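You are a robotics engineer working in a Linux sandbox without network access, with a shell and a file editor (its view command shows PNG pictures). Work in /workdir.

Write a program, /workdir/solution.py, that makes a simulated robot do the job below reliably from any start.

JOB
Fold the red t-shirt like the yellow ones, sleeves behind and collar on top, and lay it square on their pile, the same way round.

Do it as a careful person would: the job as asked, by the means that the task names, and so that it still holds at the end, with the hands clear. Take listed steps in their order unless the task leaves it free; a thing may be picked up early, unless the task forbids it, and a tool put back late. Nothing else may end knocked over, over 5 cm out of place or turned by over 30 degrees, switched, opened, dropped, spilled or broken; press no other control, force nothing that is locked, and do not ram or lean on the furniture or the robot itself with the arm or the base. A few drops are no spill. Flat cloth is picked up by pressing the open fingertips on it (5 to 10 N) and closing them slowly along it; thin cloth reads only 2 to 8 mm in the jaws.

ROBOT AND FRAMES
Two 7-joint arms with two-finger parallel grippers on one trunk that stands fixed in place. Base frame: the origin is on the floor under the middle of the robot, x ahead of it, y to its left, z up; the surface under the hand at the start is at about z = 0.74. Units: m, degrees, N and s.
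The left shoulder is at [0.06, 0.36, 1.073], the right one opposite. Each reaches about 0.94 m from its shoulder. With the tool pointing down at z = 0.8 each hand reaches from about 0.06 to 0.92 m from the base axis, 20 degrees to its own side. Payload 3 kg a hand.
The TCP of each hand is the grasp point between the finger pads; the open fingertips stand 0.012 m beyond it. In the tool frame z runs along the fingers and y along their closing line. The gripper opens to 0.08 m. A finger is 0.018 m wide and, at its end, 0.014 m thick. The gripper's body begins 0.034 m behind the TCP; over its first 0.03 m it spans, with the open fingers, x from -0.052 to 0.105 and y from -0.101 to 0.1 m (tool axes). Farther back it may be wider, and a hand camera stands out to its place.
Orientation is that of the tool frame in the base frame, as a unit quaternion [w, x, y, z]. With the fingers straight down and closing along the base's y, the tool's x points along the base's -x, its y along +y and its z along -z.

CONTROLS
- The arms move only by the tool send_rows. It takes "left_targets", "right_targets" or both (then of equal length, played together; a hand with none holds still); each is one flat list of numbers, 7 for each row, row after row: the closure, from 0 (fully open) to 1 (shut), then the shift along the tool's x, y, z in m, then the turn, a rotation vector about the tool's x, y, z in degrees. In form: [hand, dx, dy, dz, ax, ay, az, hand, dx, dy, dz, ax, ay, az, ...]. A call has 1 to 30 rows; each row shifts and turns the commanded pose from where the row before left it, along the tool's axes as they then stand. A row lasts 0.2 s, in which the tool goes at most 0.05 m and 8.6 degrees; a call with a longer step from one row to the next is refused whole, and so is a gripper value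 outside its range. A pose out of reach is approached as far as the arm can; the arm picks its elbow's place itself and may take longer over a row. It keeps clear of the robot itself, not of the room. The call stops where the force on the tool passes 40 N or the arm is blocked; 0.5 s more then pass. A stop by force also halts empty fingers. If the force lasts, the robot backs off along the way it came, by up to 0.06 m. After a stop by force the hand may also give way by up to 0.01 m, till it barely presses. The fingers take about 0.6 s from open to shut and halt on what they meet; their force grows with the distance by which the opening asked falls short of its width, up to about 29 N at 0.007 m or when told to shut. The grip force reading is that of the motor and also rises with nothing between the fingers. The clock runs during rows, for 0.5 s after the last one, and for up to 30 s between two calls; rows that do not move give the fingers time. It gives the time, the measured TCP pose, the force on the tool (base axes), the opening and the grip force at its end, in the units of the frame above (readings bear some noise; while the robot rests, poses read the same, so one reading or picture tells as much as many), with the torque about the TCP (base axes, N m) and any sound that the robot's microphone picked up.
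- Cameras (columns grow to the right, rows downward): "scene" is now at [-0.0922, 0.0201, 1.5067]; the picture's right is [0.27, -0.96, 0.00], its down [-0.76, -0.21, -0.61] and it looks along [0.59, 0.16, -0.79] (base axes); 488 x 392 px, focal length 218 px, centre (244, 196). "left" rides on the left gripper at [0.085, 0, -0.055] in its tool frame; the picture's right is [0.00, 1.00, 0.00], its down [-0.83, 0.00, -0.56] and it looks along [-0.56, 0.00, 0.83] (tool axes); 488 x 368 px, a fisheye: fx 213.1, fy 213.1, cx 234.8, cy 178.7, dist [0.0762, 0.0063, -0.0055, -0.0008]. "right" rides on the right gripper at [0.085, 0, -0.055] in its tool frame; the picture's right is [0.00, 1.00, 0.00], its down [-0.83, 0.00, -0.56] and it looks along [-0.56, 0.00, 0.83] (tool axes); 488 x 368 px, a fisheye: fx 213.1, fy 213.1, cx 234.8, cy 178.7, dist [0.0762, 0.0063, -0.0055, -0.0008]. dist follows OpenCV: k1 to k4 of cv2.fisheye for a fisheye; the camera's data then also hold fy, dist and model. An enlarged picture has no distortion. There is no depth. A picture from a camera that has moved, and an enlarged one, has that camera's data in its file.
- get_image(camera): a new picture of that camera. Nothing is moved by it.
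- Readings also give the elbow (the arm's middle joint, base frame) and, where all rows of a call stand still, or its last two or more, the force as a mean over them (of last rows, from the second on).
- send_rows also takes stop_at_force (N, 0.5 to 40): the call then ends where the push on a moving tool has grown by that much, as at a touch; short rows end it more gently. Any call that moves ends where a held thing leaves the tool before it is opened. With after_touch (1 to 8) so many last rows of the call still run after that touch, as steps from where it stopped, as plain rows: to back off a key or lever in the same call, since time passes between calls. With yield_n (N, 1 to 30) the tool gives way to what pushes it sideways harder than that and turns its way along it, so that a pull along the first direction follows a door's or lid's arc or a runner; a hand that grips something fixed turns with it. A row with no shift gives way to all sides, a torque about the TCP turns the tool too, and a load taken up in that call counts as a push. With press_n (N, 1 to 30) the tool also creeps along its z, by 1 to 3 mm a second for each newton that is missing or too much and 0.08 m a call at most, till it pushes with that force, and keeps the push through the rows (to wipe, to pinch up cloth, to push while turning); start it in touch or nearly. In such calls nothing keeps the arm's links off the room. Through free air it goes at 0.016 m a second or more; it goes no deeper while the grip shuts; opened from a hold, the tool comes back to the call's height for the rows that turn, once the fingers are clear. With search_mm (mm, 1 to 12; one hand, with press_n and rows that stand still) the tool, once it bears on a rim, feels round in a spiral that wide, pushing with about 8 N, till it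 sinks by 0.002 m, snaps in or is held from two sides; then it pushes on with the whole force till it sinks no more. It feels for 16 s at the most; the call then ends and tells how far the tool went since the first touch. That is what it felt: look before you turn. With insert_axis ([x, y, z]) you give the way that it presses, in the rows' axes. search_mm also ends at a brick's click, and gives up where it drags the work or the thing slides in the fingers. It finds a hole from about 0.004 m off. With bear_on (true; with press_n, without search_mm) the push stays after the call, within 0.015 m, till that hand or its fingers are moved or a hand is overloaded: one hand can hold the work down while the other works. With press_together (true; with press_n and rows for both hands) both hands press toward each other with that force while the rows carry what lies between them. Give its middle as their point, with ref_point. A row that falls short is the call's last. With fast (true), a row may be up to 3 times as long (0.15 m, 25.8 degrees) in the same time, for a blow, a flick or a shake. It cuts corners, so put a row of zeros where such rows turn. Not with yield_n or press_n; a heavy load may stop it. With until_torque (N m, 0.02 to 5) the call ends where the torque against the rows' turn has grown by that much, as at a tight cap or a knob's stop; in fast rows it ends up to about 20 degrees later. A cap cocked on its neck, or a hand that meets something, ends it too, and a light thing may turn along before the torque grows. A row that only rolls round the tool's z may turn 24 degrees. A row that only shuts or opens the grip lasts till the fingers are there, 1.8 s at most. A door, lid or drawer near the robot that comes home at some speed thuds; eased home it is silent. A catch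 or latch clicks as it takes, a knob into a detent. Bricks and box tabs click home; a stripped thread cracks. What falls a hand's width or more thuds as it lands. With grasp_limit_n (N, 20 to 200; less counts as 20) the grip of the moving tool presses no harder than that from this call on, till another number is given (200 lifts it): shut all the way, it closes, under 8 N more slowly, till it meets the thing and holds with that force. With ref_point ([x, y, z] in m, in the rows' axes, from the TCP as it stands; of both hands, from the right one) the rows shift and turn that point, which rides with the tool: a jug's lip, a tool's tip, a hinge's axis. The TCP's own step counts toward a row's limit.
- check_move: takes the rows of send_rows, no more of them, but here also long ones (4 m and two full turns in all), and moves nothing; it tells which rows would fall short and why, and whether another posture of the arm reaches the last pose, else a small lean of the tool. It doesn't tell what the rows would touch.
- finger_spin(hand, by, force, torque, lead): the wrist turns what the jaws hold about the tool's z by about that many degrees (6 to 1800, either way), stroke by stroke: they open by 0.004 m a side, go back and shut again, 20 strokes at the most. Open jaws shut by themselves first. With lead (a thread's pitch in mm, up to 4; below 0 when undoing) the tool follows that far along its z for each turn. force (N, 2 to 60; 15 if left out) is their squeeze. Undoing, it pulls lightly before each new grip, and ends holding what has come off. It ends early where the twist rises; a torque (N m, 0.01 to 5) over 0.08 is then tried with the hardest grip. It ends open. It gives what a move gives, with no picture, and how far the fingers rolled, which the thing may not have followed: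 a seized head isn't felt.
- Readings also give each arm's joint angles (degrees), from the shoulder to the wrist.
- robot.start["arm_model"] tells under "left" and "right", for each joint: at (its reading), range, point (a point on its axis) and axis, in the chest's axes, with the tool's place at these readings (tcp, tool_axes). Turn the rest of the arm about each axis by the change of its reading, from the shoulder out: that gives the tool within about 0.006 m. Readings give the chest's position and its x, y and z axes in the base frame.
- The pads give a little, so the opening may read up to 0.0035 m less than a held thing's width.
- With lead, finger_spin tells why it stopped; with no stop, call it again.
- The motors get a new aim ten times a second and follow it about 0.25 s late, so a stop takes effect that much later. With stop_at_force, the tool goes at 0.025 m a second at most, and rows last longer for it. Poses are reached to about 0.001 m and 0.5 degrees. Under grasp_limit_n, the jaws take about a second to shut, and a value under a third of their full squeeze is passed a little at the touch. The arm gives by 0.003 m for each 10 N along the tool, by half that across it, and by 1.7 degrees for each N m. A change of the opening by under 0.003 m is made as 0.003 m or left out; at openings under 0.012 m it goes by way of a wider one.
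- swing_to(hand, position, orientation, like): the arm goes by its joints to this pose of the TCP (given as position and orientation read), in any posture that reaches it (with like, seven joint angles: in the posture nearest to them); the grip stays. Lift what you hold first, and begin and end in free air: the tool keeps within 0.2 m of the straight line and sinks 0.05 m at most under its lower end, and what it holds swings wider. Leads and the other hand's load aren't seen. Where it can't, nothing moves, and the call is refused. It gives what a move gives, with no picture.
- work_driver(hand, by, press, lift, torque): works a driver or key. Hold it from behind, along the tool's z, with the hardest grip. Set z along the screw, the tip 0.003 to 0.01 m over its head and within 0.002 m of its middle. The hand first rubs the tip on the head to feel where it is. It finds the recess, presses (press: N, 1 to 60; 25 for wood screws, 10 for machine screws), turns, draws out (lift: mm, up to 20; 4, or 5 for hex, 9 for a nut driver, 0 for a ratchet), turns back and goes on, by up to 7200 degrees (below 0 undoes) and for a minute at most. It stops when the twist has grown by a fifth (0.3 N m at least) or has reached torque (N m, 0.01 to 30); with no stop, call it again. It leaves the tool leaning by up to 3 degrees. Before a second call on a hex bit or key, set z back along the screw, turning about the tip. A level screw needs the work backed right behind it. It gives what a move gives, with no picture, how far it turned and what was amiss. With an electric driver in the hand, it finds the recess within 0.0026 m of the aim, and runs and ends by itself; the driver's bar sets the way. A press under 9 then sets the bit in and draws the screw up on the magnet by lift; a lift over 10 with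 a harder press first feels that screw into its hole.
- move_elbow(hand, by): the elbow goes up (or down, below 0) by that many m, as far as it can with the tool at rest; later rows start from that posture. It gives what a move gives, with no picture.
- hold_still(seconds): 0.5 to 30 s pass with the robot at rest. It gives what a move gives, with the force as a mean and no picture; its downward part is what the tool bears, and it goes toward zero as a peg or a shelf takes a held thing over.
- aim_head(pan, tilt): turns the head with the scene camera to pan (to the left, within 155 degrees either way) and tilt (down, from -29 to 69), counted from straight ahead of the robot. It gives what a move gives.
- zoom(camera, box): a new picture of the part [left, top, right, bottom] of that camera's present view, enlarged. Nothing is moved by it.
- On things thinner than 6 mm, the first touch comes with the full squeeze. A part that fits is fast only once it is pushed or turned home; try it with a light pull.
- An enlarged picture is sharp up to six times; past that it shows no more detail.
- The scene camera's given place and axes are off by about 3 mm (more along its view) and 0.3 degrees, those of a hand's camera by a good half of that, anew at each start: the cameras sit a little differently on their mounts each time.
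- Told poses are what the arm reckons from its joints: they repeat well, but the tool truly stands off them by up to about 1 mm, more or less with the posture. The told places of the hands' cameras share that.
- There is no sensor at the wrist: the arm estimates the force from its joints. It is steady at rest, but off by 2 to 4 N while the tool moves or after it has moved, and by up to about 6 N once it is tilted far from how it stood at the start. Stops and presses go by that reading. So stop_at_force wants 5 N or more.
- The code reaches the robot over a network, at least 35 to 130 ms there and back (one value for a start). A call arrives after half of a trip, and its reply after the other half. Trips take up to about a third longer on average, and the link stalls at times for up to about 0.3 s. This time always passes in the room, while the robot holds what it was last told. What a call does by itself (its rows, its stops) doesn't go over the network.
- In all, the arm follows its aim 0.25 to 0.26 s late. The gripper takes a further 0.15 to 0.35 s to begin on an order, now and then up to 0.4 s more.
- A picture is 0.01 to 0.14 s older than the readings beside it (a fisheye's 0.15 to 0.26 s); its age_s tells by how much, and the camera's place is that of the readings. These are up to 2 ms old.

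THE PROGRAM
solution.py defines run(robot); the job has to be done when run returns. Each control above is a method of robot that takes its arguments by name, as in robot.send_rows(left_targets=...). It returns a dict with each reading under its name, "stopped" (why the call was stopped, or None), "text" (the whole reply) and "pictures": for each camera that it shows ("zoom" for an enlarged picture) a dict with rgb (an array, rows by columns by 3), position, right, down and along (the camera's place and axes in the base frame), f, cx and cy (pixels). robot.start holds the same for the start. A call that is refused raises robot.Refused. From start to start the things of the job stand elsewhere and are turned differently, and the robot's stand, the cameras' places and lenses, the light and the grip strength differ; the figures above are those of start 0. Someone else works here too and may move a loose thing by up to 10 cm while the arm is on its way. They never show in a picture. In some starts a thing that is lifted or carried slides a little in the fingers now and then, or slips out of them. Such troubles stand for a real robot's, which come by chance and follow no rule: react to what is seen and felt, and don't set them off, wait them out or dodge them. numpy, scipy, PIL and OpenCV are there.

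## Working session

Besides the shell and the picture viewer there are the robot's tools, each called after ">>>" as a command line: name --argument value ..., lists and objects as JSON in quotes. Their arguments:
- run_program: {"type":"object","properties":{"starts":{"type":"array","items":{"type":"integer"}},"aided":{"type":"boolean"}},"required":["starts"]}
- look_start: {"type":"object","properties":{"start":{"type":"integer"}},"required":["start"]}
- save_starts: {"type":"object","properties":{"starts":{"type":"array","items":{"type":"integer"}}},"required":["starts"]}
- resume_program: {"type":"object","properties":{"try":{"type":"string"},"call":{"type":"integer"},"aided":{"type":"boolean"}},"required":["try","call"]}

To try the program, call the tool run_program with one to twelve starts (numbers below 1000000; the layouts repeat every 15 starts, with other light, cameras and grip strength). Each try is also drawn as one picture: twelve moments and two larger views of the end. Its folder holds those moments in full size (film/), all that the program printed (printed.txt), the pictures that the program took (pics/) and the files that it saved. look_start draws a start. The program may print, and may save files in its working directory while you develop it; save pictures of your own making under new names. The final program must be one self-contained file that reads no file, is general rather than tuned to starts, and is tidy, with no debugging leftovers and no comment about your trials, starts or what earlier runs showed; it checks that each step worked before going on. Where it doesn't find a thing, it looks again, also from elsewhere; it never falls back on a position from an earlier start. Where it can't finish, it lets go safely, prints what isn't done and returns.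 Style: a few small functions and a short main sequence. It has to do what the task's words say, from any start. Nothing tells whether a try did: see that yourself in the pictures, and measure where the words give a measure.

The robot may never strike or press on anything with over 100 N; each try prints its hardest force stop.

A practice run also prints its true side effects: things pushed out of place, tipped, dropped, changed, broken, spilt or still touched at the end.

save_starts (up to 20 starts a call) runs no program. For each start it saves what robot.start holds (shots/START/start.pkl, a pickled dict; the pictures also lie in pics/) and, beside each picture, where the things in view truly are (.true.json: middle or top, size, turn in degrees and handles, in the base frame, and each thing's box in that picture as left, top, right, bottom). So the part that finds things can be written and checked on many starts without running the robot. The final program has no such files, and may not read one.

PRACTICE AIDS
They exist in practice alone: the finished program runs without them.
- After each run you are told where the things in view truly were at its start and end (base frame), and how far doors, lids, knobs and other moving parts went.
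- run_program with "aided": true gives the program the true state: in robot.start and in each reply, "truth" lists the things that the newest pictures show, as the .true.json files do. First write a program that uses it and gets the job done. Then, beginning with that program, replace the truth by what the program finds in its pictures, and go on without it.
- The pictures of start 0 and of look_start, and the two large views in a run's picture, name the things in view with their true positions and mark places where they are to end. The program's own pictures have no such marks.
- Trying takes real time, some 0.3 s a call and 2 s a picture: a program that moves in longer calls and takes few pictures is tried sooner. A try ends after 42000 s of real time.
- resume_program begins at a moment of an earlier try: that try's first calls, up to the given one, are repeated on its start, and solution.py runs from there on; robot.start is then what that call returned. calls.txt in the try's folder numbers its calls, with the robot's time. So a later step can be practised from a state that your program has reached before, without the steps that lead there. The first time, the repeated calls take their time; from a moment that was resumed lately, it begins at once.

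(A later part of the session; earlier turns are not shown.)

View /workdir/runs/009_start36/film.png

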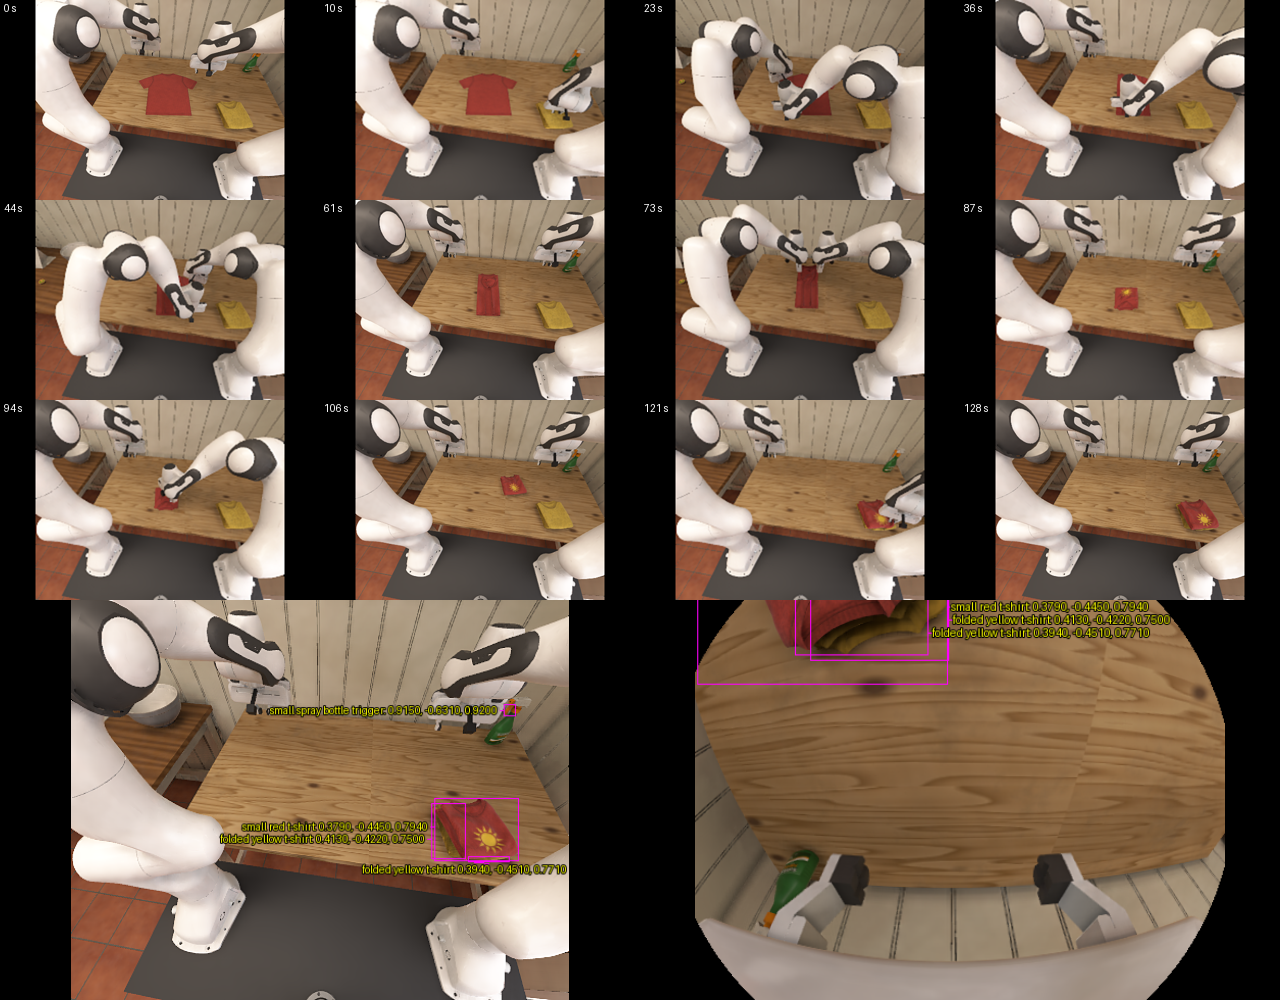

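```bash
cd /workdir; for s in 38 42 43 30 35 44; do echo "=== $s"; grep -v '^  \[' runs/009_start$s/log.txt | grep -v '^shift' | grep -v '^true staged' | grep -v '^flap' | cut -c1-260; grep FAILED runs/009_start$s/log.txt | tail -n +2 | cut -c1-420; done; for s in 40 41 31 36 33 37 38 42 43 30 35 44; do echo "== $s"; grep -B3 '^towed' runs/009_start$s/log.txt | cut -c1-200; done
```

```text
=== 38
layout 8 [([0.409, -0.464, 0.771], 25.0), ([0.416, -0.459, 0.75], 23.0)]
variant C 3 Pinch(inside=0.01, gather=0.03, thickness=0.005, force=7) {'inset': 0.02, 'dip': 8, 'lean': 5, 'end': 0.04, 'short': 0.028} {'spin': 10, 'bearing': -135, 'out': -90, 'release': 0.008, 'carry': 0.04, 'over': 0.008}
pile mid=[ 0.4068 -0.4656] yaw=25.7 L=0.223 W=0.186 notch 0.011 height 0.0387
pinch (0.006, 0.033, 0.003, 7) {'left': (3.2, 41, [6.0, 5.0]), 'right': (4.0, 27, [0.0, 0.0])} 
pinch (0.006, 0.033, 0.003, 7) {'right': (3.5, 29, [7.0, -4.0]), 'left': (3.5, 41, [0.0, 0.0])} 
strip mid=[0.4944 0.0048] yaw=6.1 L=0.446 W=0.190 widths [0.1737 0.1817 0.1877 0.1884 0.1852] neck off 0.014
pinch (0.01, 0.03, 0.005, 7) {'left': (3.2, 41, [7.0, 6.0]), 'right': (2.2, 17, [8.0, -4.0])} 
hem [0.3972 0.0051] expected [ 0.3993 -0.0049] draw [0.1268 0.0136]
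fold_over True
bundle mid=[0.4874 0.0147] yaw=184.9 L=0.235 W=0.191
slid [0.4874 0.0147] by [ 0.1445 -0.1754] -159.2 made -158.6
staged mid=[ 0.6488 -0.1511] yaw=31.8 L=0.234 W=0.206 about 26
pinch (-0.006, 0.05, 0.008, 9) {'right': (6.3, 30, [10.0, 0.0])} 
towed True from mid=[ 0.6488 -0.1511] yaw=31.8 L=0.234 W=0.206 to mid=[ 0.4062 -0.4651] yaw=25.8 L=0.223 W=0.185
on pile mid=[ 0.3886 -0.4833] yaw=34.4 L=0.230 W=0.203
true end small red  {'centre': [0.38, -0.487, 0.793], 'corners': [[0.252, -0.465, 0.796], [0.354, -0.621, 0.782], [0.515, -0.515, 0.784], [0.407, -0.354, 0.795]], 'top_z': 0.817, 'own_corners': [[0.439, -0.414, 0.788], [0.462, -0.45, 0.792], [0.37, -0.436, 0.8
true end folded yel {'centre': [0.409, -0.465, 0.771], 'yaw': -64.0}
true end folded yel {'centre': [0.416, -0.459, 0.75], 'yaw': -67.0}
=== 42
layout 12 [([0.431, -0.437, 0.771], 11.0), ([0.442, -0.425, 0.75], 9.0)]
variant A 1 Pinch(inside=0.01, gather=0.032, thickness=0.005, force=10) {'inset': 0.02, 'dip': 5, 'lean': 5, 'end': 0.04, 'short': 0.028} {'spin': 10, 'bearing': -140, 'out': -140, 'release': 0.008, 'carry': 0.04, 'over': 0.008}
pile mid=[ 0.4276 -0.4369] yaw=11.6 L=0.223 W=0.184 notch 0.01 height 0.0395
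pinch (0.006, 0.033, 0.003, 7) {'left': (4.1, 14, [7.0, 4.0]), 'right': (4.6, 16, [0.0, 0.0])} 
pinch (0.006, 0.033, 0.003, 7) {'right': (3.8, 23, [-5.0, 3.0]), 'left': (4.2, 23, [0.0, 0.0])} 
strip mid=[0.5829 0.0551] yaw=2.3 L=0.445 W=0.184 widths [0.1714 0.1763 0.1825 0.1794 0.1754] neck off -0.001
slid [0.3907 0.0463] by [-0.0425 -0.0017] 0 made -0.1
fold_over False
pinch (0.01, 0.032, 0.005, 10) {'left': (6.1, 13, [5.0, 5.0]), 'right': (1.8, 16, [5.0, -5.0])} 
hem [0.3913 0.0536] expected [0.39   0.0484] draw [0.0682 0.003 ]
fold_over True
bundle mid=[0.4876 0.0552] yaw=186.3 L=0.237 W=0.188
slid [0.4876 0.0552] by [ 0.1788 -0.1959] -174.8 made -174.6
staged mid=[ 0.6744 -0.1311] yaw=19.7 L=0.240 W=0.198 about 12
pinch (-0.006, 0.05, 0.008, 9) {'right': (6.2, 15, [3.0, -7.0])} 
towed True from mid=[ 0.6744 -0.1311] yaw=19.7 L=0.240 W=0.198 to mid=[ 0.4288 -0.4371] yaw=11.5 L=0.223 W=0.184
on pile mid=[ 0.4202 -0.4422] yaw=7.2 L=0.222 W=0.202
true end small red  {'centre': [0.409, -0.435, 0.791], 'corners': [[0.305, -0.362, 0.798], [0.325, -0.532, 0.794], [0.522, -0.528, 0.793], [0.497, -0.326, 0.766]], 'top_z': 0.809, 'own_corners': [[0.503, -0.388, 0.788], [0.497, -0.431, 0.791], [0.429, -0.392, 
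true end folded yel {'centre': [0.41, -0.47, 0.771], 'yaw': -79.0}
true end folded yel {'centre': [0.442, -0.425, 0.75], 'yaw': -81.0}
=== 43
layout 13 [([0.463, -0.485, 0.771], 12.0), ([0.473, -0.473, 0.75], 10.0)]
variant B 2 Pinch(inside=0.004, gather=0.03, thickness=0.005, force=7) {'inset': 0.02, 'dip': 5, 'lean': 8, 'end': 0.04, 'short': 0.028} {'spin': 10, 'bearing': -135, 'out': -115, 'release': 0.008, 'carry': 0.025, 'over': 0.008}
pile mid=[ 0.4582 -0.4843] yaw=12.8 L=0.223 W=0.185 notch 0.01 height 0.0398
pinch (0.006, 0.033, 0.003, 7) {'left': (3.7, 27, [7.0, 4.0]), 'right': (3.5, 18, [0.0, -0.0])} 
pinch (0.006, 0.033, 0.003, 7) {'right': (3.7, 22, [7.0, -5.0]), 'left': (4.0, 24, [0.0, -0.0])} 
strip mid=[ 0.4681 -0.0853] yaw=-2.9 L=0.445 W=0.189 widths [0.1745 0.1816 0.1874 0.1853 0.1834] neck off 0.008
pinch (0.004, 0.03, 0.005, 7) {'left': (2.0, 17, [5.0, 8.0]), 'right': (2.2, 19, [5.0, -8.0])} 
hem [ 0.3712 -0.0836] expected [ 0.3705 -0.081 ] draw [ 0.1249 -0.0062]
fold_over True
bundle mid=[ 0.4722 -0.0879] yaw=178.0 L=0.230 W=0.191
slid [ 0.4722 -0.0879] by [ 0.2385 -0.1111] -165.1 made -165.1
staged mid=[ 0.7313 -0.2016] yaw=13.0 L=0.229 W=0.204 about 13
pinch (-0.006, 0.05, 0.008, 9) {'right': (7.0, 22, [-1.0, -5.0])} 
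towed True from mid=[ 0.7313 -0.2016] yaw=13.0 L=0.229 W=0.204 to mid=[ 0.4575 -0.4852] yaw=12.7 L=0.224 W=0.185
on pile mid=[ 0.4314 -0.5034] yaw=20.4 L=0.221 W=0.200
true end small red  {'centre': [0.426, -0.5, 0.788], 'corners': [[0.311, -0.448, 0.786], [0.366, -0.62, 0.789], [0.554, -0.561, 0.789], [0.49, -0.372, 0.766]], 'top_z': 0.809, 'own_corners': [[0.506, -0.44, 0.775], [0.524, -0.487, 0.782], [0.428, -0.458, 0.794
true end folded yel {'centre': [0.461, -0.488, 0.75], 'yaw': -76.0}
true end folded yel {'centre': [0.414, -0.56, 0.771], 'yaw': -74.0}
=== 30
layout 0 [([0.556, -0.371, 0.771], -15.0), ([0.566, -0.371, 0.75], -17.0)]
variant B 3 Pinch(inside=0.01, gather=0.03, thickness=0.005, force=7) {'inset': 0.02, 'dip': 8, 'lean': 5, 'end': 0.04, 'short': 0.028} {'spin': 10, 'bearing': -135, 'out': -115, 'release': 0.008, 'carry': 0.025, 'over': 0.008}
pile mid=[ 0.5558 -0.3697] yaw=-14.3 L=0.222 W=0.183 notch 0.01 height 0.0396
pinch (0.006, 0.033, 0.003, 7) {'left': (3.9, 28, [6.0, 5.0]), 'right': (3.9, 23, [0.0, 0.0])} 
pinch (0.006, 0.033, 0.003, 7) {'right': (3.5, 28, [5.0, -2.0]), 'left': (3.5, 28, [0.0, 0.0])} 
strip mid=[0.5215 0.0903] yaw=6.3 L=0.444 W=0.186 widths [0.1768 0.1815 0.1845 0.1828 0.178 ] neck off -0.001
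pinch (0.01, 0.03, 0.005, 7) {'left': (2.0, 26, [7.0, 6.0]), 'right': (2.3, 14, [8.0, -4.0])} 
hem [0.3609 0.0721] expected [0.3612 0.0724] draw [0.0605 0.0067]
fold_over True
bundle mid=[0.4665 0.0852] yaw=185.9 L=0.221 W=0.189
slid [0.4665 0.0852] by [ 0.2359 -0.105 ] -108.2 made -108.6
staged mid=[ 0.7037 -0.0138] yaw=79.1 L=0.217 W=0.206 about 77
pinch (-0.006, 0.05, 0.008, 9) {'right': (8.6, 6, [4.0, -3.0])} 
towed True from mid=[ 0.7037 -0.0138] yaw=79.1 L=0.217 W=0.206 to mid=[ 0.5564 -0.3704] yaw=-14.3 L=0.222 W=0.183
on pile mid=[ 0.5519 -0.414 ] yaw=-33.3 L=0.204 W=0.198
true end small red  {'centre': [0.552, -0.41, 0.79], 'corners': [[0.422, -0.436, 0.788], [0.593, -0.531, 0.746], [0.688, -0.386, 0.751], [0.523, -0.29, 0.785]], 'top_z': 0.818, 'own_corners': [[0.649, -0.448, 0.766], [0.623, -0.488, 0.766], [0.593, -0.38, 0.80
true end folded yel {'centre': [0.518, -0.37, 0.771], 'yaw': -109.0}
true end folded yel {'centre': [0.546, -0.37, 0.75], 'yaw': -114.0}
=== 35
layout 5 [([0.569, -0.475, 0.771], 10.0), ([0.58, -0.463, 0.75], 7.0)]
variant D 0 Pinch(inside=0.006, gather=0.034, thickness=0.005, force=7) {'inset': 0.02, 'dip': 5, 'lean': 5, 'end': 0.04, 'short': 0.028} {'spin': 10, 'bearing': -128, 'out': -110, 'release': 0.012, 'carry': 0.04, 'over': 0.008}
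pile mid=[ 0.5655 -0.4735] yaw=10.5 L=0.221 W=0.184 notch 0.01 height 0.0399
pinch (0.006, 0.033, 0.003, 7) {'left': (4.2, 14, [6.0, 5.0]), 'right': (3.7, 29, [0.0, 0.0])} 
pinch (0.006, 0.033, 0.003, 7) {'right': (3.3, 40, [7.0, -4.0]), 'left': (3.7, 33, [0.0, 0.0])} 
strip mid=[ 0.511  -0.0312] yaw=4.7 L=0.443 W=0.187 widths [0.1772 0.1829 0.1839 0.1816 0.182 ] neck off 0.012
pinch (0.006, 0.034, 0.005, 7) {'left': (4.4, 44, [5.0, 5.0]), 'right': (2.2, 18, [5.0, -5.0])} 
hem [ 0.396 -0.008] expected [ 0.3996 -0.0391] draw [0.1095 0.0091]
fold_over True
bundle mid=[ 0.486 -0.006] yaw=184.9 L=0.244 W=0.190
slid [ 0.486 -0.006] by [ 0.2654 -0.1352] -158.4 made -158.4
staged mid=[ 0.7609 -0.1446] yaw=32.4 L=0.232 W=0.201 about 27
pinch (-0.006, 0.05, 0.008, 9) {'right': (8.1, 9, [1.0, -5.0])} 
towed True from mid=[ 0.7609 -0.1446] yaw=32.4 L=0.232 W=0.201 to mid=[ 0.5658 -0.4728] yaw=10.5 L=0.221 W=0.183
on pile mid=[ 0.5551 -0.4806] yaw=16.4 L=0.230 W=0.199
true end small red  {'centre': [0.546, -0.481, 0.793], 'corners': [[0.43, -0.427, 0.803], [0.474, -0.586, 0.791], [0.679, -0.548, 0.794], [0.613, -0.361, 0.764]], 'top_z': 0.819, 'own_corners': [[0.624, -0.413, 0.791], [0.635, -0.483, 0.792], [0.575, -0.495, 0
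true end folded yel {'centre': [0.56, -0.493, 0.771], 'yaw': -78.0}
true end folded yel {'centre': [0.58, -0.464, 0.75], 'yaw': -82.0}
true end small spra {'centre': [0.915, -0.631, 0.92]}
true end small spra {'centre': [0.925, -0.66, 0.852], 'yaw': -70.0}
=== 44
layout 14 [([0.565, -0.439, 0.771], -21.0), ([0.574, -0.435, 0.75], -24.0)]
variant A 2 Pinch(inside=0.004, gather=0.03, thickness=0.005, force=7) {'inset': 0.02, 'dip': 5, 'lean': 8, 'end': 0.04, 'short': 0.028} {'spin': 10, 'bearing': -140, 'out': -140, 'release': 0.008, 'carry': 0.025, 'over': 0.008}
pile mid=[ 0.5624 -0.4357] yaw=-20.6 L=0.220 W=0.182 notch 0.008 height 0.04
pinch (0.006, 0.033, 0.003, 7) {'left': (3.7, 24, [7.0, 4.0]), 'right': (4.0, 32, [0.0, -0.0])} 
pinch (0.006, 0.033, 0.003, 7) {'right': (3.4, 32, [7.0, -4.0]), 'left': (4.3, 20, [0.0, -0.0])} 
strip mid=[0.5144 0.0402] yaw=-1.8 L=0.448 W=0.184 widths [0.1701 0.1762 0.1813 0.1812 0.1792] neck off -0.009
pinch (0.004, 0.03, 0.005, 7) {'left': (2.2, 16, [5.0, 8.0]), 'right': (2.5, 10, [5.0, -8.0])} 
hem [0.4063 0.0505] expected [0.3999 0.0422] draw [ 0.1097 -0.0035]
fold_over True
bundle mid=[0.5083 0.0484] yaw=177.2 L=0.225 W=0.187
slid [0.5083 0.0484] by [ 0.2268 -0.1456] -109.8 made -109.9
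staged mid=[ 0.7557 -0.082 ] yaw=68.5 L=0.227 W=0.209 about 67
pinch (-0.006, 0.05, 0.008, 9) {'right': (6.5, 22, [2.0, -5.0])} 
towed True from mid=[ 0.7557 -0.082 ] yaw=68.5 L=0.227 W=0.209 to mid=[ 0.5634 -0.4366] yaw=-20.5 L=0.220 W=0.182
on pile mid=[ 0.5464 -0.4555] yaw=-29.6 L=0.215 W=0.206
true end small red  {'centre': [0.541, -0.456, 0.793], 'corners': [[0.414, -0.483, 0.787], [0.558, -0.592, 0.77], [0.689, -0.42, 0.782], [0.501, -0.34, 0.789]], 'top_z': 0.819, 'own_corners': [[0.641, -0.486, 0.793], [0.624, -0.523, 0.792], [0.582, -0.446, 0.7
true end folded yel {'centre': [0.543, -0.443, 0.771], 'yaw': -114.0}
true end folded yel {'centre': [0.573, -0.436, 0.75], 'yaw': -114.0}
true end small spra {'centre': [0.925, -0.61, 0.852], 'yaw': -70.0}
== 40
pinch (-0.006, 0.05, 0.008, 9) {'right': (4.4, 35, [17.0, -19.0])} 
  [134.7 3100s n=25 ] R [ 0.297 -0.409  0.812] w=4.4 g=35 Fz=1.9 q=[10, -1, -26, 168, 16, 37, 11] 
  [137.1 3149s n=7 ] R [ 0.267 -0.442  0.847] w=29.6 g=0 Fz=0.5 q=[2, -14, -32, 171, -2, 45, 17] 
towed True from mid=[ 0.8105 -0.2704] yaw=-10.6 L=0.244 W=0.192 to mid=[ 0.3945 -0.3726] yaw=-17.9 L=0.222 W=0.184
== 41
pinch (-0.006, 0.05, 0.008, 9) {'right': (6.0, 13, [22.0, 7.0])} 
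  [137.9 3194s n=29 ] R [ 0.32  -0.442  0.81 ] w=4.9 g=21 Fz=2.9 q=[0, 2, -19, 163, 9, 36, 3] 
  [140.3 3248s n=7 ] R [ 0.297 -0.481  0.844] w=29.9 g=0 Fz=0.9 q=[-5, -7, -23, 165, -3, 43, 5] 
towed True from mid=[ 0.7852 -0.2763] yaw=30.4 L=0.230 W=0.203 to mid=[ 0.4402 -0.4419] yaw=-30.9 L=0.221 W=0.182
== 31
pinch (-0.006, 0.05, 0.008, 9) {'right': (7.0, 20, [12.0, -4.0])} 
  [127.2 2998s n=24 ] R [ 0.353 -0.485  0.809] w=7.0 g=20 Fz=1.8 q=[11, 4, -32, 162, -3, 25, -14] 
  [129.5 3075s n=7 ] R [ 0.351 -0.531  0.844] w=30.0 g=0 Fz=0.9 q=[7, -1, -37, 160, -12, 33, -14] 
towed True from mid=[ 0.6186 -0.0921] yaw=26.1 L=0.238 W=0.189 to mid=[ 0.3988 -0.4094] yaw=16.0 L=0.221 W=0.183
== 36
pinch (-0.006, 0.05, 0.008, 9) {'right': (4.9, 33, [12.0, -7.0])} 
  [121.0 2868s n=22 ] R [ 0.335 -0.514  0.809] w=4.9 g=34 Fz=0.6 q=[7, 4, -34, 162, -2, 26, -12] 
  [123.5 2975s n=7 ] R [ 0.326 -0.558  0.844] w=29.7 g=0 Fz=-1.1 q=[3, -2, -40, 160, -12, 34, -12] 
towed True from mid=[ 0.6642 -0.1581] yaw=16.1 L=0.231 W=0.198 to mid=[ 0.4006 -0.4333] yaw=13.0 L=0.221 W=0.183
== 33
pinch (-0.006, 0.05, 0.008, 9) {'right': (7.1, 22, [-1.0, -5.0])} 
  [127.3 2964s n=22 ] R [ 0.456 -0.422  0.81 ] w=6.6 g=21 Fz=-0.1 q=[9, 11, -16, 154, 11, 15, 22] 
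  [129.8 3050s n=7 ] R [ 0.428 -0.458  0.844] w=29.8 g=0 Fz=-0.5 q=[8, 1, -22, 159, 0, 19, 23] 
towed True from mid=[0.6979 0.005 ] yaw=43.6 L=0.237 W=0.203 to mid=[ 0.5196 -0.342 ] yaw=10.8 L=0.218 W=0.180
== 37
pinch (-0.006, 0.05, 0.008, 9) {'right': (7.0, 31, [2.0, -5.0])} 
  [126.8 2968s n=24 ] R [ 0.402 -0.571  0.804] w=6.7 g=30 Fz=2.9 q=[-15, 12, -13, 154, 11, 14, -44] 
  [129.4 3072s n=7 ] R [ 0.405 -0.616  0.839] w=29.8 g=0 Fz=0.4 q=[-17, 8, -17, 150, 6, 21, -45] 
towed True from mid=[ 0.6149 -0.1273] yaw=37.7 L=0.226 W=0.196 to mid=[ 0.4382 -0.4876] yaw=24.1 L=0.220 W=0.183
== 38
pinch (-0.006, 0.05, 0.008, 9) {'right': (6.3, 30, [10.0, 0.0])} 
  [126.2 2891s n=24 ] R [ 0.337 -0.569  0.805] w=6.0 g=29 Fz=2.6 q=[-5, 7, -30, 161, -14, 16, -47] 
  [128.6 3001s n=7 ] R [ 0.357 -0.61   0.839] w=30.0 g=0 Fz=-0.8 q=[-7, 4, -30, 155, -14, 25, -51] 
towed True from mid=[ 0.6488 -0.1511] yaw=31.8 L=0.234 W=0.206 to mid=[ 0.4062 -0.4651] yaw=25.8 L=0.223 W=0.185
== 42
pinch (-0.006, 0.05, 0.008, 9) {'right': (6.2, 15, [3.0, -7.0])} 
  [135.1 3041s n=22 ] R [ 0.366 -0.518  0.805] w=6.2 g=15 Fz=3.2 q=[2, 7, -26, 161, 15, 19, 0] 
  [137.6 3117s n=7 ] R [ 0.338 -0.553  0.839] w=30.2 g=0 Fz=-0.2 q=[0, -2, -35, 163, -2, 24, 5] 
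towed True from mid=[ 0.6744 -0.1311] yaw=19.7 L=0.240 W=0.198 to mid=[ 0.4288 -0.4371] yaw=11.5 L=0.223 W=0.184
== 43
pinch (-0.006, 0.05, 0.008, 9) {'right': (7.0, 22, [-1.0, -5.0])} 
  [118.7 2857s n=22 ] R [ 0.388 -0.568  0.804] w=6.8 g=21 Fz=1.9 q=[-24, 10, -6, 156, 5, 12, -23] 
  [122.7 3034s n=7 ] R [ 0.38  -0.612  0.838] w=29.9 g=0 Fz=-1.0 q=[-27, 5, -10, 154, 2, 20, -27] 
towed True from mid=[ 0.7313 -0.2016] yaw=13.0 L=0.229 W=0.204 to mid=[ 0.4575 -0.4852] yaw=12.7 L=0.224 W=0.185
== 30
  [120.3 2856s n=30 ] R [ 0.617 -0.421  0.819] w=8.2 g=5 Fz=-0.3 q=[-2, 26, -4, 124, 6, 30, 0] 
  [122.7 2991s n=9 ] R [ 0.453 -0.414  0.805] w=8.6 g=6 Fz=2.4 q=[5, 11, -11, 155, 8, 13, 24] 
  [130.3 3219s n=7 ] R [ 0.423 -0.449  0.838] w=30.4 g=0 Fz=-1.9 q=[3, 1, -17, 160, 0, 18, 24] 
towed True from mid=[ 0.7037 -0.0138] yaw=79.1 L=0.217 W=0.206 to mid=[ 0.5564 -0.3704] yaw=-14.3 L=0.222 W=0.183
== 35
pinch (-0.006, 0.05, 0.008, 9) {'right': (8.1, 9, [1.0, -5.0])} 
  [125.6 2937s n=22 ] R [ 0.51  -0.549  0.807] w=7.9 g=8 Fz=2.2 q=[-11, 20, -10, 138, 9, 21, -19] 
  [128.1 3034s n=7 ] R [ 0.503 -0.592  0.841] w=29.9 g=0 Fz=-0.2 q=[-14, 16, -12, 137, 7, 27, -23] 
towed True from mid=[ 0.7609 -0.1446] yaw=32.4 L=0.232 W=0.201 to mid=[ 0.5658 -0.4728] yaw=10.5 L=0.221 W=0.183
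== 44
  [124.1 2930s n=30 ] R [ 0.612 -0.475  0.819] w=6.2 g=22 Fz=-0.3 q=[0, 27, -12, 123, 13, 30, 26] 
  [126.3 3044s n=8 ] R [ 0.463 -0.474  0.804] w=6.2 g=21 Fz=0.4 q=[6, 14, -18, 151, 16, 16, 42] 
  [128.8 3117s n=7 ] R [ 0.42  -0.49   0.838] w=30.4 g=0 Fz=-1.4 q=[7, 3, -26, 159, 4, 18, 47] 
towed True from mid=[ 0.7557 -0.082 ] yaw=68.5 L=0.227 W=0.209 to mid=[ 0.5634 -0.4366] yaw=-20.5 L=0.220 W=0.182
```

```bash
cd /workdir; ls runs/007_start0 runs/008_start15; cat dev/e4.py | head -150
```

```text
runs/007_start0:
calls.txt
film.png
log.txt
printed.txt
solution.py

runs/008_start15:
calls.txt
film.png
log.txt
printed.txt
solution.py
def c_of(w): return 1 - w / 0.08
def park(A, mid):
    y = np.clip(mid[1], -0.1, 0.1); sg = {'left': 1, 'right': -1}
    way = {h: [(at((0.48, y + sg[h] * 0.27), 0.27), ori(0), None)] for h in HANDS}
    if A.pos('left')[1] - A.pos('right')[1] < 0.12:
        m = (A.pos('left')[1] + A.pos('right')[1]) / 2
        for h in HANDS: way[h].insert(0, (at((A.pos(h)[0], m + sg[h] * 0.12), 0.18), None, None))
    A.move(way, step=0.048)
def pinch(robot, A, shape, grips, w, gap, thick=0.003, press=7, lean=None, dip=0, colour='red'):
    """grips: hand -> (edge point, outward angle, tool yaw)"""
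    R = {h: Rot.from_rotvec(unit(g[1] + 90) * dip, degrees=True) * ori(g[2], lean[h] if lean else (0, 0, 0)) for h, g in grips.items()}
    mid = {h: g[0] + u2(g[1]) * (gap - w / 2 + 0.012 * np.sin(np.radians(dip))) for h, g in grips.items()}
    A.move({h: [(at(mid[h], 0.10), R[h], c_of(w)), (at(mid[h], 0.045 + thick), R[h], None), (None, None, None)] for h in grips}, step=0.048)
    shift = {}
    for h in grips:
        shift[h], fit = local_shift(robot.get_image(camera=h)['pictures'][h], shape.pts, grips[h][0], thick, colour=colour)
        say('shift', h, shift[h], round(float(fit), 3)); mid[h] = mid[h] + shift[h]
    A.move({h: [(at(mid[h], 0.025 + thick), R[h], None), (at(mid[h], 0.016 + thick), R[h], None)] for h in grips})
    ws = list(np.linspace(w, 0.010, int(np.ceil((w - 0.01) / 0.0065)) + 1)[1:]) + [0.0]
    ws = [w] * 4 + ws + [0.0] * 3
    lag = [w] + ws[:-1]
    paths = {h: [(A.pos(h) - unit(grips[h][1]) * (w - max(b, 0.004)) / 2, A.rot(h), c_of(a)) for a, b in zip(ws, lag)] for h in grips}
    A.play(paths, press_n=press); A.log('pinched')
    A.base = {h: A.pos(h) for h in grips}
    return shift
def let_go(A, dirs, w, sweep, rise):
    A.play({h: [(A.pos(h), A.rot(h), c_of(w))] * 2 + [(A.pos(h) + (unit(d) * sweep + Z * rise) * t, A.rot(h), c_of(w)) for t in (.25, .5, .75, 1) if sweep] + [(A.pos(h) + unit(d) * sweep + Z * (rise + z), A.rot(h), c_of(w)) for z in (0.03, 0.07, 0.11)] for h, d in dirs.items()})
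    A.log('released')
def fold_side(robot, A, S, s, hw, f, var):
    gap, w, end_h, opening, sweep, rise, tilt = var
    far, near = ('left', 'right') if s > 0 else ('right', 'left')
    v_side = np.median([S.side(s, S.u0 + d) for d in (0.03, 0.06, 0.09, 0.12, 0.15, 0.18)])
    v_mid = v_side - s * hw
    hem = S.end(-1, v_side - s * 0.02)
    tip = S.pts[np.argmax(s * S.v + 0.2 * S.u)]
    out = s * (S.v - v_side) > 0.015
    low = S.pts[out][np.argmax((0.3 * s * S.v - S.u)[out])]
    d = low - tip; normal = np.degrees(np.arctan2(d[1], d[0])) - s * 90
    a = (normal - (S.yaw + s * 90) + 180) % 360 - 180
    edge = {far: (tip + 0.36 * d, a), near: (S.xy(hem + 0.016, S.side(s, hem + 0.02)), 0)}
    shift = pinch(robot, A, S, {h: (e, S.yaw + s * 90 + a, S.yaw + a) for h, (e, a) in edge.items()}, w, gap)
    extra = {far: 0.016, near: 0.006}
    def arc(h, t):
        p = A.base[h][:2]; r = s * ((p - shift[h]) @ S.V - v_mid) - f - extra[h]
        return at(p + s * S.V * r * (np.cos(t) - 1), 0.016 + (end_h - 0.016) * t / np.pi + 0.75 * r * np.sin(t)), ori(S.yaw + edge[h][1] * np.cos(t), unit(S.yaw) * s * tilt * (t / np.pi) ** 2), 1.0
    ts = np.linspace(0, np.pi, 13)[1:]
    A.move({h: [arc(h, t) for t in ts[:3]] for h in HANDS})
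    A.move({h: [arc(h, t) for t in ts[3:]] for h in HANDS}); A.log('down')
    robot.zoom(camera=near, box=[135, 130, 335, 290])
    let_go(A, {h: S.yaw - s * 90 - edge[h][1] for h in HANDS}, opening, sweep, rise)
def fold_half(robot, A, S, var):
    gap, w, dip, end_h, opening, sweep, rise, tilt = var
    v = {'left': S.side(1, S.u1 - 0.04) - 0.02, 'right': S.side(-1, S.u1 - 0.04) + 0.02}
    sg = {'left': 1, 'right': -1}
    grips = {h: (S.xy(S.end(1, v[h]), v[h]), S.yaw, S.yaw - 90 * sg[h]) for h in HANDS}
    lean = {h: -unit(S.yaw) * sg[h] * 5 for h in HANDS}
    shift = pinch(robot, A, S, grips, w, gap, thick=0.005, lean=lean, dip=dip)
    for h in HANDS: robot.zoom(camera=h, box=[135, 130, 335, 290])
    hem = np.median([S.end(-1, x) for x in np.linspace(v['right'], v['left'], 7)])
    pull = max(0.0, min(0.12, 0.76 - max(A.pos(h)[0] for h in HANDS)))
    def arc(h, t):
        p = A.base[h][:2]; r = ((p - shift[h]) @ S.U - (hem + 0.035)) / 2
        k = t / np.pi
        R = Rot.from_rotvec(unit(S.yaw + 90) * (dip * (1 - k) - tilt * k * k), degrees=True) * ori(grips[h][2], lean[h])
        return at(p + S.U * (pull + r * (np.cos(t) - 1)), 0.028 + (end_h - 0.028) * k + 0.72 * r * np.sin(t)), R, 1.0
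    ts = np.linspace(0, np.pi, 19)
    A.move({h: [(A.pos(h) + 0.01 * Z, None, None)] + [arc(h, t) for t in ts[:11]] for h in HANDS}, step=0.035); A.log('mid'); say('pull', pull); robot.get_image(camera='left')
    A.move({h: [arc(h, t) for t in ts[11:]] for h in HANDS}); A.log('down'); robot.get_image(camera='left')
    let_go(A, {h: S.yaw + 180 for h in HANDS}, opening, sweep, rise)
def spin(robot, A, B, to, to_yaw, press):
    h = 'right'; turn = (to_yaw - B.yaw) % 360 - 360
    yaw0 = B.yaw % 360 - 40
    say('spin', yaw0, turn)
    A.move({h: [(at(B.mid, 0.12), ori(min(yaw0, 100)), 0.0), (at(B.mid, 0.10), ori(yaw0), 0.0), (at(B.mid, 0.032), ori(yaw0), 0.0)]}, step=0.048)
    A.move({h: [(at(B.mid, 0.012), None, None)]}, step=0.004, stop_at_force=5); A.log('touch')
    p = A.pos(h); n = 27
    A.play({h: [(p, A.rot(h), 0.0)] * 3 + [(p + np.r_[to - B.mid, 0] * t, ori(yaw0 + turn * t), 0.0) for t in np.arange(1, n + 1) / n]}, press_n=press); A.log('spun')
    A.move({h: [(A.pos(h) + 0.12 * Z, None, None)]})
def carry(robot, A, B, where, pile, pile_yaw, w, gap, dip, lift, sweep):
    h = 'right'; a, b = where; H = 0.044
    hl, hb = (B.u1 - B.u0) / 2, (B.v1 - B.v0) / 2
    rel = np.degrees(np.arctan2(b * hb, a * hl)); out = B.yaw + rel
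    d = B.pts - B.mid; band = abs(d @ u2(out + 90)) < 0.005
    r = (d[band] @ u2(out)).max(); edge = B.mid + r * u2(out)
    out = (out + 180) % 360 - 180; out2 = pile_yaw + rel
    turn = (out2 - out + 270) % 360 - 270
    yaw0 = out + 90
    say('carry', rel, out, out2, yaw0, turn, 'size', 2 * hl, 2 * hb)
    A.move({h: [(at(edge, 0.15), ori(np.clip(yaw0, -100, 100)), None)]}, step=0.048)
    shift = pinch(robot, A, B, {h: (edge, out, yaw0)}, w, gap, thick=0.008, press=9, dip=dip, colour='bundle')[h]
    robot.get_image(camera=h)
    p0 = A.pos(h)[:2]; r0 = (p0 - shift - B.mid) @ u2(out); z0 = A.pos(h)[2] - TABLE
    end = pile + u2(out2) * r0; entry = pile - u2(out2) * (r + 0.02)
    k = 0.6 * np.linalg.norm(entry - p0) if abs(turn) > 60 else 0.33 * np.linalg.norm(entry - p0)
    t = np.linspace(0, 1, 200)[:, None]
    for k in k * np.linspace(1, 0.2, 9):
        path = (1 - t) ** 3 * p0 + 3 * t * (1 - t) ** 2 * (p0 + k * u2(out)) + 3 * t * t * (1 - t) * (entry - k * u2(out2)) + t ** 3 * entry
        if np.linalg.norm(path - [0.06, -0.36], axis=1).max() < 0.77: break
    path = np.vstack([path, np.linspace(entry, end, 100)[1:]])
    s = np.r_[0, np.cumsum(np.linalg.norm(np.diff(path, axis=0), axis=1))]
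    c = p0 - 0.11 * u2(out); head = []
    for p in path:
        e = (p - c) / np.linalg.norm(p - c); c = p - 0.11 * e; head.append(np.arctan2(e[1], e[0]))
    head = np.degrees(np.unwrap(head)); head += out - head[0]
    say('residual', head[-1] - out - turn); head += (out + turn - head[-1]) * (s / s[-1]) ** 2
    se = s[199]
    z = np.interp(s, [0, 0.03, max(se - 0.15, 0.031), max(se - 0.05, 0.032), se + 0.06, se + 0.13, s[-1] + 1e-6 if s[-1] > se + 0.13 else se + 0.14], [z0, z0 + 0.012, z0 + 0.012, lift, lift, H + z0 + 0.012, H + z0 + 0.004])
    idx = np.searchsorted(s, np.linspace(0, s[-1], int(s[-1] / 0.02) + 2)[1:] - 1e-9)
    way = [(at(path[i], z[i]), Rot.from_rotvec(unit(head[i] + 90) * dip, degrees=True) * ori(head[i] + 90), None) for i in idx]
    i1, i2 = np.searchsorted(s[idx], [se - 0.01, se + 0.11]); cam = robot.start['pictures']['scene']
    A.move({h: way[:i1]}); A.log('entry'); zoom_at(robot, cam, at(entry, 0.04), 0.22)
    A.move({h: way[i1:i2]}); zoom_at(robot, cam, at(entry, 0.04), 0.22)
    A.move({h: way[i2:]}); A.log('laid'); robot.get_image(camera=h)
    let_go(A, {h: out2}, 0.03, sweep, 0.01)
    A.move({h: [(at(pile, 0.28), ori(np.clip(yaw0 + turn, -80, 80)), 0.0), (at(pile, 0.28), ori(0, (0, 25, 0)), 0.0)]}, step=0.048)
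    robot.zoom(camera=h, box=[130, 110, 340, 280])
    A.move({h: [(at((0.6, -0.1), 0.35), ori(0), 0.0)]}, step=0.048)
    zoom_at(robot, cam, at(pile, 0.05), 0.14)
SV = [(-0.005, 0.028, 0.034, 0.02, 0.035, 0.0, 0), (-0.005, 0.028, 0.030, 0.02, 0.035, 0.025, 0), (-0.005, 0.028, 0.030, 0.03, 0.0, 0.0, 0),
      (-0.005, 0.028, 0.042, 0.012, 0.035, 0.0, 0), (-0.005, 0.022, 0.034, 0.02, 0.035, 0.01, 0), (-0.005, 0.028, 0.034, 0.015, 0.035, 0.015, 20)]
HV = [(-0.004, 0.03, 5, 0.045, 0.02, 0.05, 0, 0), (-0.004, 0.03, 5, 0.045, 0.015, 0.05, 0, 25), (0.004, 0.036, 7, 0.045, 0.02, 0.05, 0, 0), (-0.004, 0.03, 5, 0.038, 0.02, 0.05, 0, 12)]
XS = [0.537, 0.494, 0.553, 0.502, 0.522, 0.526, 0.565, 0.547, 0.505, 0.536, 0.539, 0.506, 0.599, 0.479, 0.52]
PLAN = {6: (0, 3, 0, 'fold'), 12: (1, 4, 1, 'fold'), 4: (2, 5, 2, 'fold'), 10: (3, 0, 3, 'fold'),
        0: (4, 1, 0, 'corner'), 2: (5, 2, 1, 'corner'), 8: (0, 4, 2, 'corner'), 14: (1, 5, 3, 'corner'),
        1: (2, 3, 0, 'spin'), 3: (3, 1, 1, 'spin'), 5: (4, 2, 2, 'spin'), 7: (5, 0, 3, 'spin')}
def run(robot):
    A = Arms(robot)
    T = robot.start['truth']; n = XS.index(red(T)['centre'][0]); s1, s2, hv, how = PLAN[n]
    S = Shape(find(robot, 'red'), 0)
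    hw = np.median([S.side(1, S.u0 + d) - S.side(-1, S.u0 + d) for d in (0.05, 0.1, 0.15)]) / 2
    for s, var in ((1, s1), (-1, s2)):
        fold_side(robot, A, S, s, hw, 0.09, SV[var])
        park(A, S.mid); S = Shape(find(robot, 'red'), S.yaw)
        say('widths', var, np.array([S.side(1, S.u0 + d) - S.side(-1, S.u0 + d) for d in (0.02, 0.1, 0.2, 0.3, 0.39)]), 'len', round(S.u1 - S.u0, 3))
    fold_half(robot, A, S, HV[hv])
    park(A, S.mid); B = Shape(hull(find(robot, 'red', 0.008)), S.yaw + 180)
    Y = [t for t in robot.get_image(camera='scene')['truth'] if 'yellow' in t['name']]; Y = max(Y, key=lambda t: t['centre'][2])
    pile, pile_yaw = np.array(Y['centre'][:2]), Y['yaw'] + 90
    if how == 'spin':
        spin(robot, A, B, pile + u2(pile_yaw + 90) * 0.33 + u2(pile_yaw) * 0.02, pile_yaw, 4 if n < 4 else 7)
        A.move({'right': [(at((0.48, -0.4), 0.27), ori(0), None)]}, step=0.048)
        B = Shape(hull(find(robot, 'red', 0.008)), pile_yaw)
    carry(robot, A, B, {'fold': (-1, 0), 'corner': (-1, -1), 'spin': (0, -1)}[how], pile, pile_yaw, 0.05, 0.006, 5, 0.085 if how == 'corner' else 0.105, 0.045)
```

```bash
cd /workdir; ls -la dev; ls runs | tr '\n' ' '; echo; cat runs/009_start43/calls.txt | tail -32; grep -n "def carry" -A42 dev/e3.py | cut -c1-220 | head -90
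```

```text
total 168
drwxr-xr-x 2 agent agent  4096 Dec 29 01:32 .
drwxr-xr-x 8 agent agent  4096 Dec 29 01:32 ..
-rw-r--r-- 1 agent agent   305 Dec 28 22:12 chk.py
-rw-r--r-- 1 agent agent  1058 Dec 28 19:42 col.py
-rw-r--r-- 1 agent agent  1280 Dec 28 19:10 e1.py
-rw-r--r-- 1 agent agent  2909 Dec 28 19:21 e2.py
-rw-r--r-- 1 agent agent  8046 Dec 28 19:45 e3.py
-rw-r--r-- 1 agent agent 10617 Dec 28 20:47 e4.py
-rw-r--r-- 1 agent agent  7436 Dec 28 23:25 fake.py
-rw-r--r-- 1 agent agent  1834 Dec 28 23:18 fk.py
-rw-r--r-- 1 agent agent   662 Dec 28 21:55 grips.py
-rw-r--r-- 1 agent agent  3669 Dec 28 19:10 lib.py
-rw-r--r-- 1 agent agent  3533 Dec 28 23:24 log.py
-rw-r--r-- 1 agent agent   600 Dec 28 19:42 m1.py
-rw-r--r-- 1 agent agent 30093 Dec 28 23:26 main.py
-rw-r--r-- 1 agent agent 29191 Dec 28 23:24 main_008.py
-rw-r--r-- 1 agent agent   972 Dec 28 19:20 rect.py
-rw-r--r-- 1 agent agent  4217 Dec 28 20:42 see.py
-rw-r--r-- 1 agent agent   772 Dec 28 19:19 sheet.py
-rw-r--r-- 1 agent agent   998 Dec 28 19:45 t1.py
-rw-r--r-- 1 agent agent   660 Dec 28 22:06 v5.py
-rw-r--r-- 1 agent agent   925 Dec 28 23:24 v6.py
-rw-r--r-- 1 agent agent   360 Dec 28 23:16 zs.py
003_start0 004_start0 005_start1 005_start2 005_start3 006_start0 006_start10 006_start12 006_start14 006_start2 006_start5 006_start6 006_start7 007_start0 007_start1 007_start10 007_start12 007_start14 007_start2 007_start3 007_start4 007_start5 007_start6 007_start7 007_start8 008_start15 008_start16 008_start17 008_start18 008_start19 008_start21 008_start22 008_start23 008_start24 008_start25 008_start27 008_start28 009_start30 009_start31 009_start33 009_start35 009_start36 009_start37 009_start38 009_start40 009_start41 009_start42 009_start43 009_start44 
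52 84.2 s send_rows
53 84.3 s get_image
54 84.3 s zoom
55 86.7 s send_rows
56 86.7 s get_image
57 86.8 s zoom
58 91.9 s send_rows
59 98.3 s send_rows
60 100.0 s send_rows
61 102.5 s send_rows
62 103.5 s send_rows
63 103.5 s get_image
64 103.6 s zoom
65 103.6 s get_image
66 105.2 s send_rows
67 105.2 s get_image
68 105.3 s zoom
69 108.7 s send_rows
70 108.7 s get_image
71 109.7 s send_rows
72 113.6 s send_rows
73 113.7 s zoom
74 118.7 s send_rows
75 122.7 s send_rows
76 124.4 s send_rows
77 124.5 s get_image
78 124.5 s zoom
79 124.6 s get_image
80 127.8 s send_rows
81 128.7 s send_rows
82 130.5 s send_rows
83 130.5 s zoom
61:def carry(robot, A, B, where, flip, pile, pile_yaw, w=0.05, gap=-0.002, drag=0.02):
62-    """B.yaw points to the collar. where: (a, b) grip place in half lengths/widths."""
63-    h = 'right'; a, b = where
64-    hl, hb = (B.u1 - B.u0) / 2, (B.v1 - B.v0) / 2
65-    rel = np.degrees(np.arctan2(b * hb, a * hl)); out = B.yaw + rel
66-    d = B.pts - B.mid; band = abs(d @ u2(out + 90)) < 0.005
67-    r = (d[band] @ u2(out)).max(); back = -(d[band] @ u2(out)).min()
68-    edge = B.mid + r * u2(out)
69-    out2 = pile_yaw + (-rel if flip else rel)
70-    turn = (out2 + (180 if flip else 0) - out + 180) % 360 - 180
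71-    cands = [(out + 90 + 180 * k, t) for k in range(-3, 4) for t in (turn, turn - 360, turn + 360)]
72-    yaw0, turn = min(cands, key=lambda c: max(abs(c[0] - 85), abs(c[0] + c[1] - 35)) + 0.3 * abs(c[1]))
73-    say('carry', rel, out, out2, yaw0, turn, 'size', 2 * hl, 2 * hb)
74-    A.move({'left': [(at((0.5, 0.3), 0.25), ori(-60), None)], h: [(at(edge, 0.15), ori(np.clip(yaw0, -100, 100)), None)]}, step=0.048)
75-    shift = pinch(robot, A, B, {h: (edge, out, yaw0)}, w, gap, thick=0.010, press=9)[h]
76-    robot.get_image(camera=h)
77-    p0 = A.pos(h)[:2]; r0 = (p0 - shift - B.mid) @ u2(out); L = r0 + back
78-    way = [(at(p0 - u2(out) * L * 0.8 * (1 - np.cos(t)), 0.02 + (L + 0.0) * np.sin(t)), None, None) for t in np.linspace(0, np.pi / 2, 7)[1:]]
79-    H = 0.044
80-    top = L + H + 0.05
81-    way.append((at(way[-1][0], top), None, None))
82-    A.move({h: way}, step=0.035)
83-    A.log('lifted'); cam = robot.start['pictures']['scene']
84-    zoom_at(robot, cam, A.pos(h) - 0.13 * Z, 0.16)
85-    land = pile - u2(out2) * (back + drag); endp = pile + u2(out2) * r0
86-    p1 = A.pos(h); n = int(max(abs(turn) / 8, np.linalg.norm(at(land, top) - p1) / 0.03)) + 3
87-    sm = lambda t: t * t * (3 - 2 * t) * 0.3 + 0.7 * t
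88-    A.move({h: [(p1 + (at(land, top) - p1) * sm(t), ori(yaw0 + turn * t), None) for t in np.arange(1, n + 1) / n], 'left': [(at((0.55, -0.02), 0.16), ori(-90, (-35, 0, 0)), 0.0)] * n}, step=0.049, turn=8.5) if False e
89-    A.log('over'); zoom_at(robot, cam, A.pos(h) - 0.13 * Z, 0.16); robot.get_image(camera='left')
90-    way = [(at(land + (endp - land) * t, H + 0.022 + (L - 0.01) * (1 - t ** 1.5)), None, None) for t in np.linspace(0, 1, 13)]
91-    A.move({h: way[:9]}, step=0.03); zoom_at(robot, cam, at(pile, 0.08), 0.16); robot.get_image(camera=h)
92-    A.move({h: way[9:]}, step=0.03); A.log('laid'); robot.get_image(camera=h)
93-    let_go(A, {h: out2}, 0.05, 0.03)
94-    A.move({h: [(at(pile + np.array([0.0, 0.0]), 0.28), ori(np.clip(yaw0 + turn, -80, 80)), 0.0)]}, step=0.048)
95-    A.move({h: [(at(pile + np.array([0.0, 0.0]), 0.28), ori(0, (0, 25, 0)), 0.0)]}, step=0.048)
96-    robot.zoom(camera=h, box=[100, 0, 370, 260])
97-    A.move({h: [(at((0.6, -0.1), 0.35), ori(0), 0.0)]}, step=0.048)
98-    zoom_at(robot, cam, at(pile, 0.05), 0.16)
99-def run(robot):
100-    A = Arms(robot)
101-    T = robot.start['truth']; x = red(T)['centre'][0]
102-    e, where = {0.553: (1, (-1, 0)), 0.565: (1, (1, 0)), 0.547: (1, (-1, 1)), 0.526: (-1, (-1, 0)), 0.539: (-1, (1, 0)), 0.599: (-1, (0, 1)), 0.537: (1, (0, 1)), 0.52: (-1, (-1, 1))}[x]
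103-    S = Shape(find(robot, 'red'), 0); say('yaw', S.yaw, shirt_frame(T))
```

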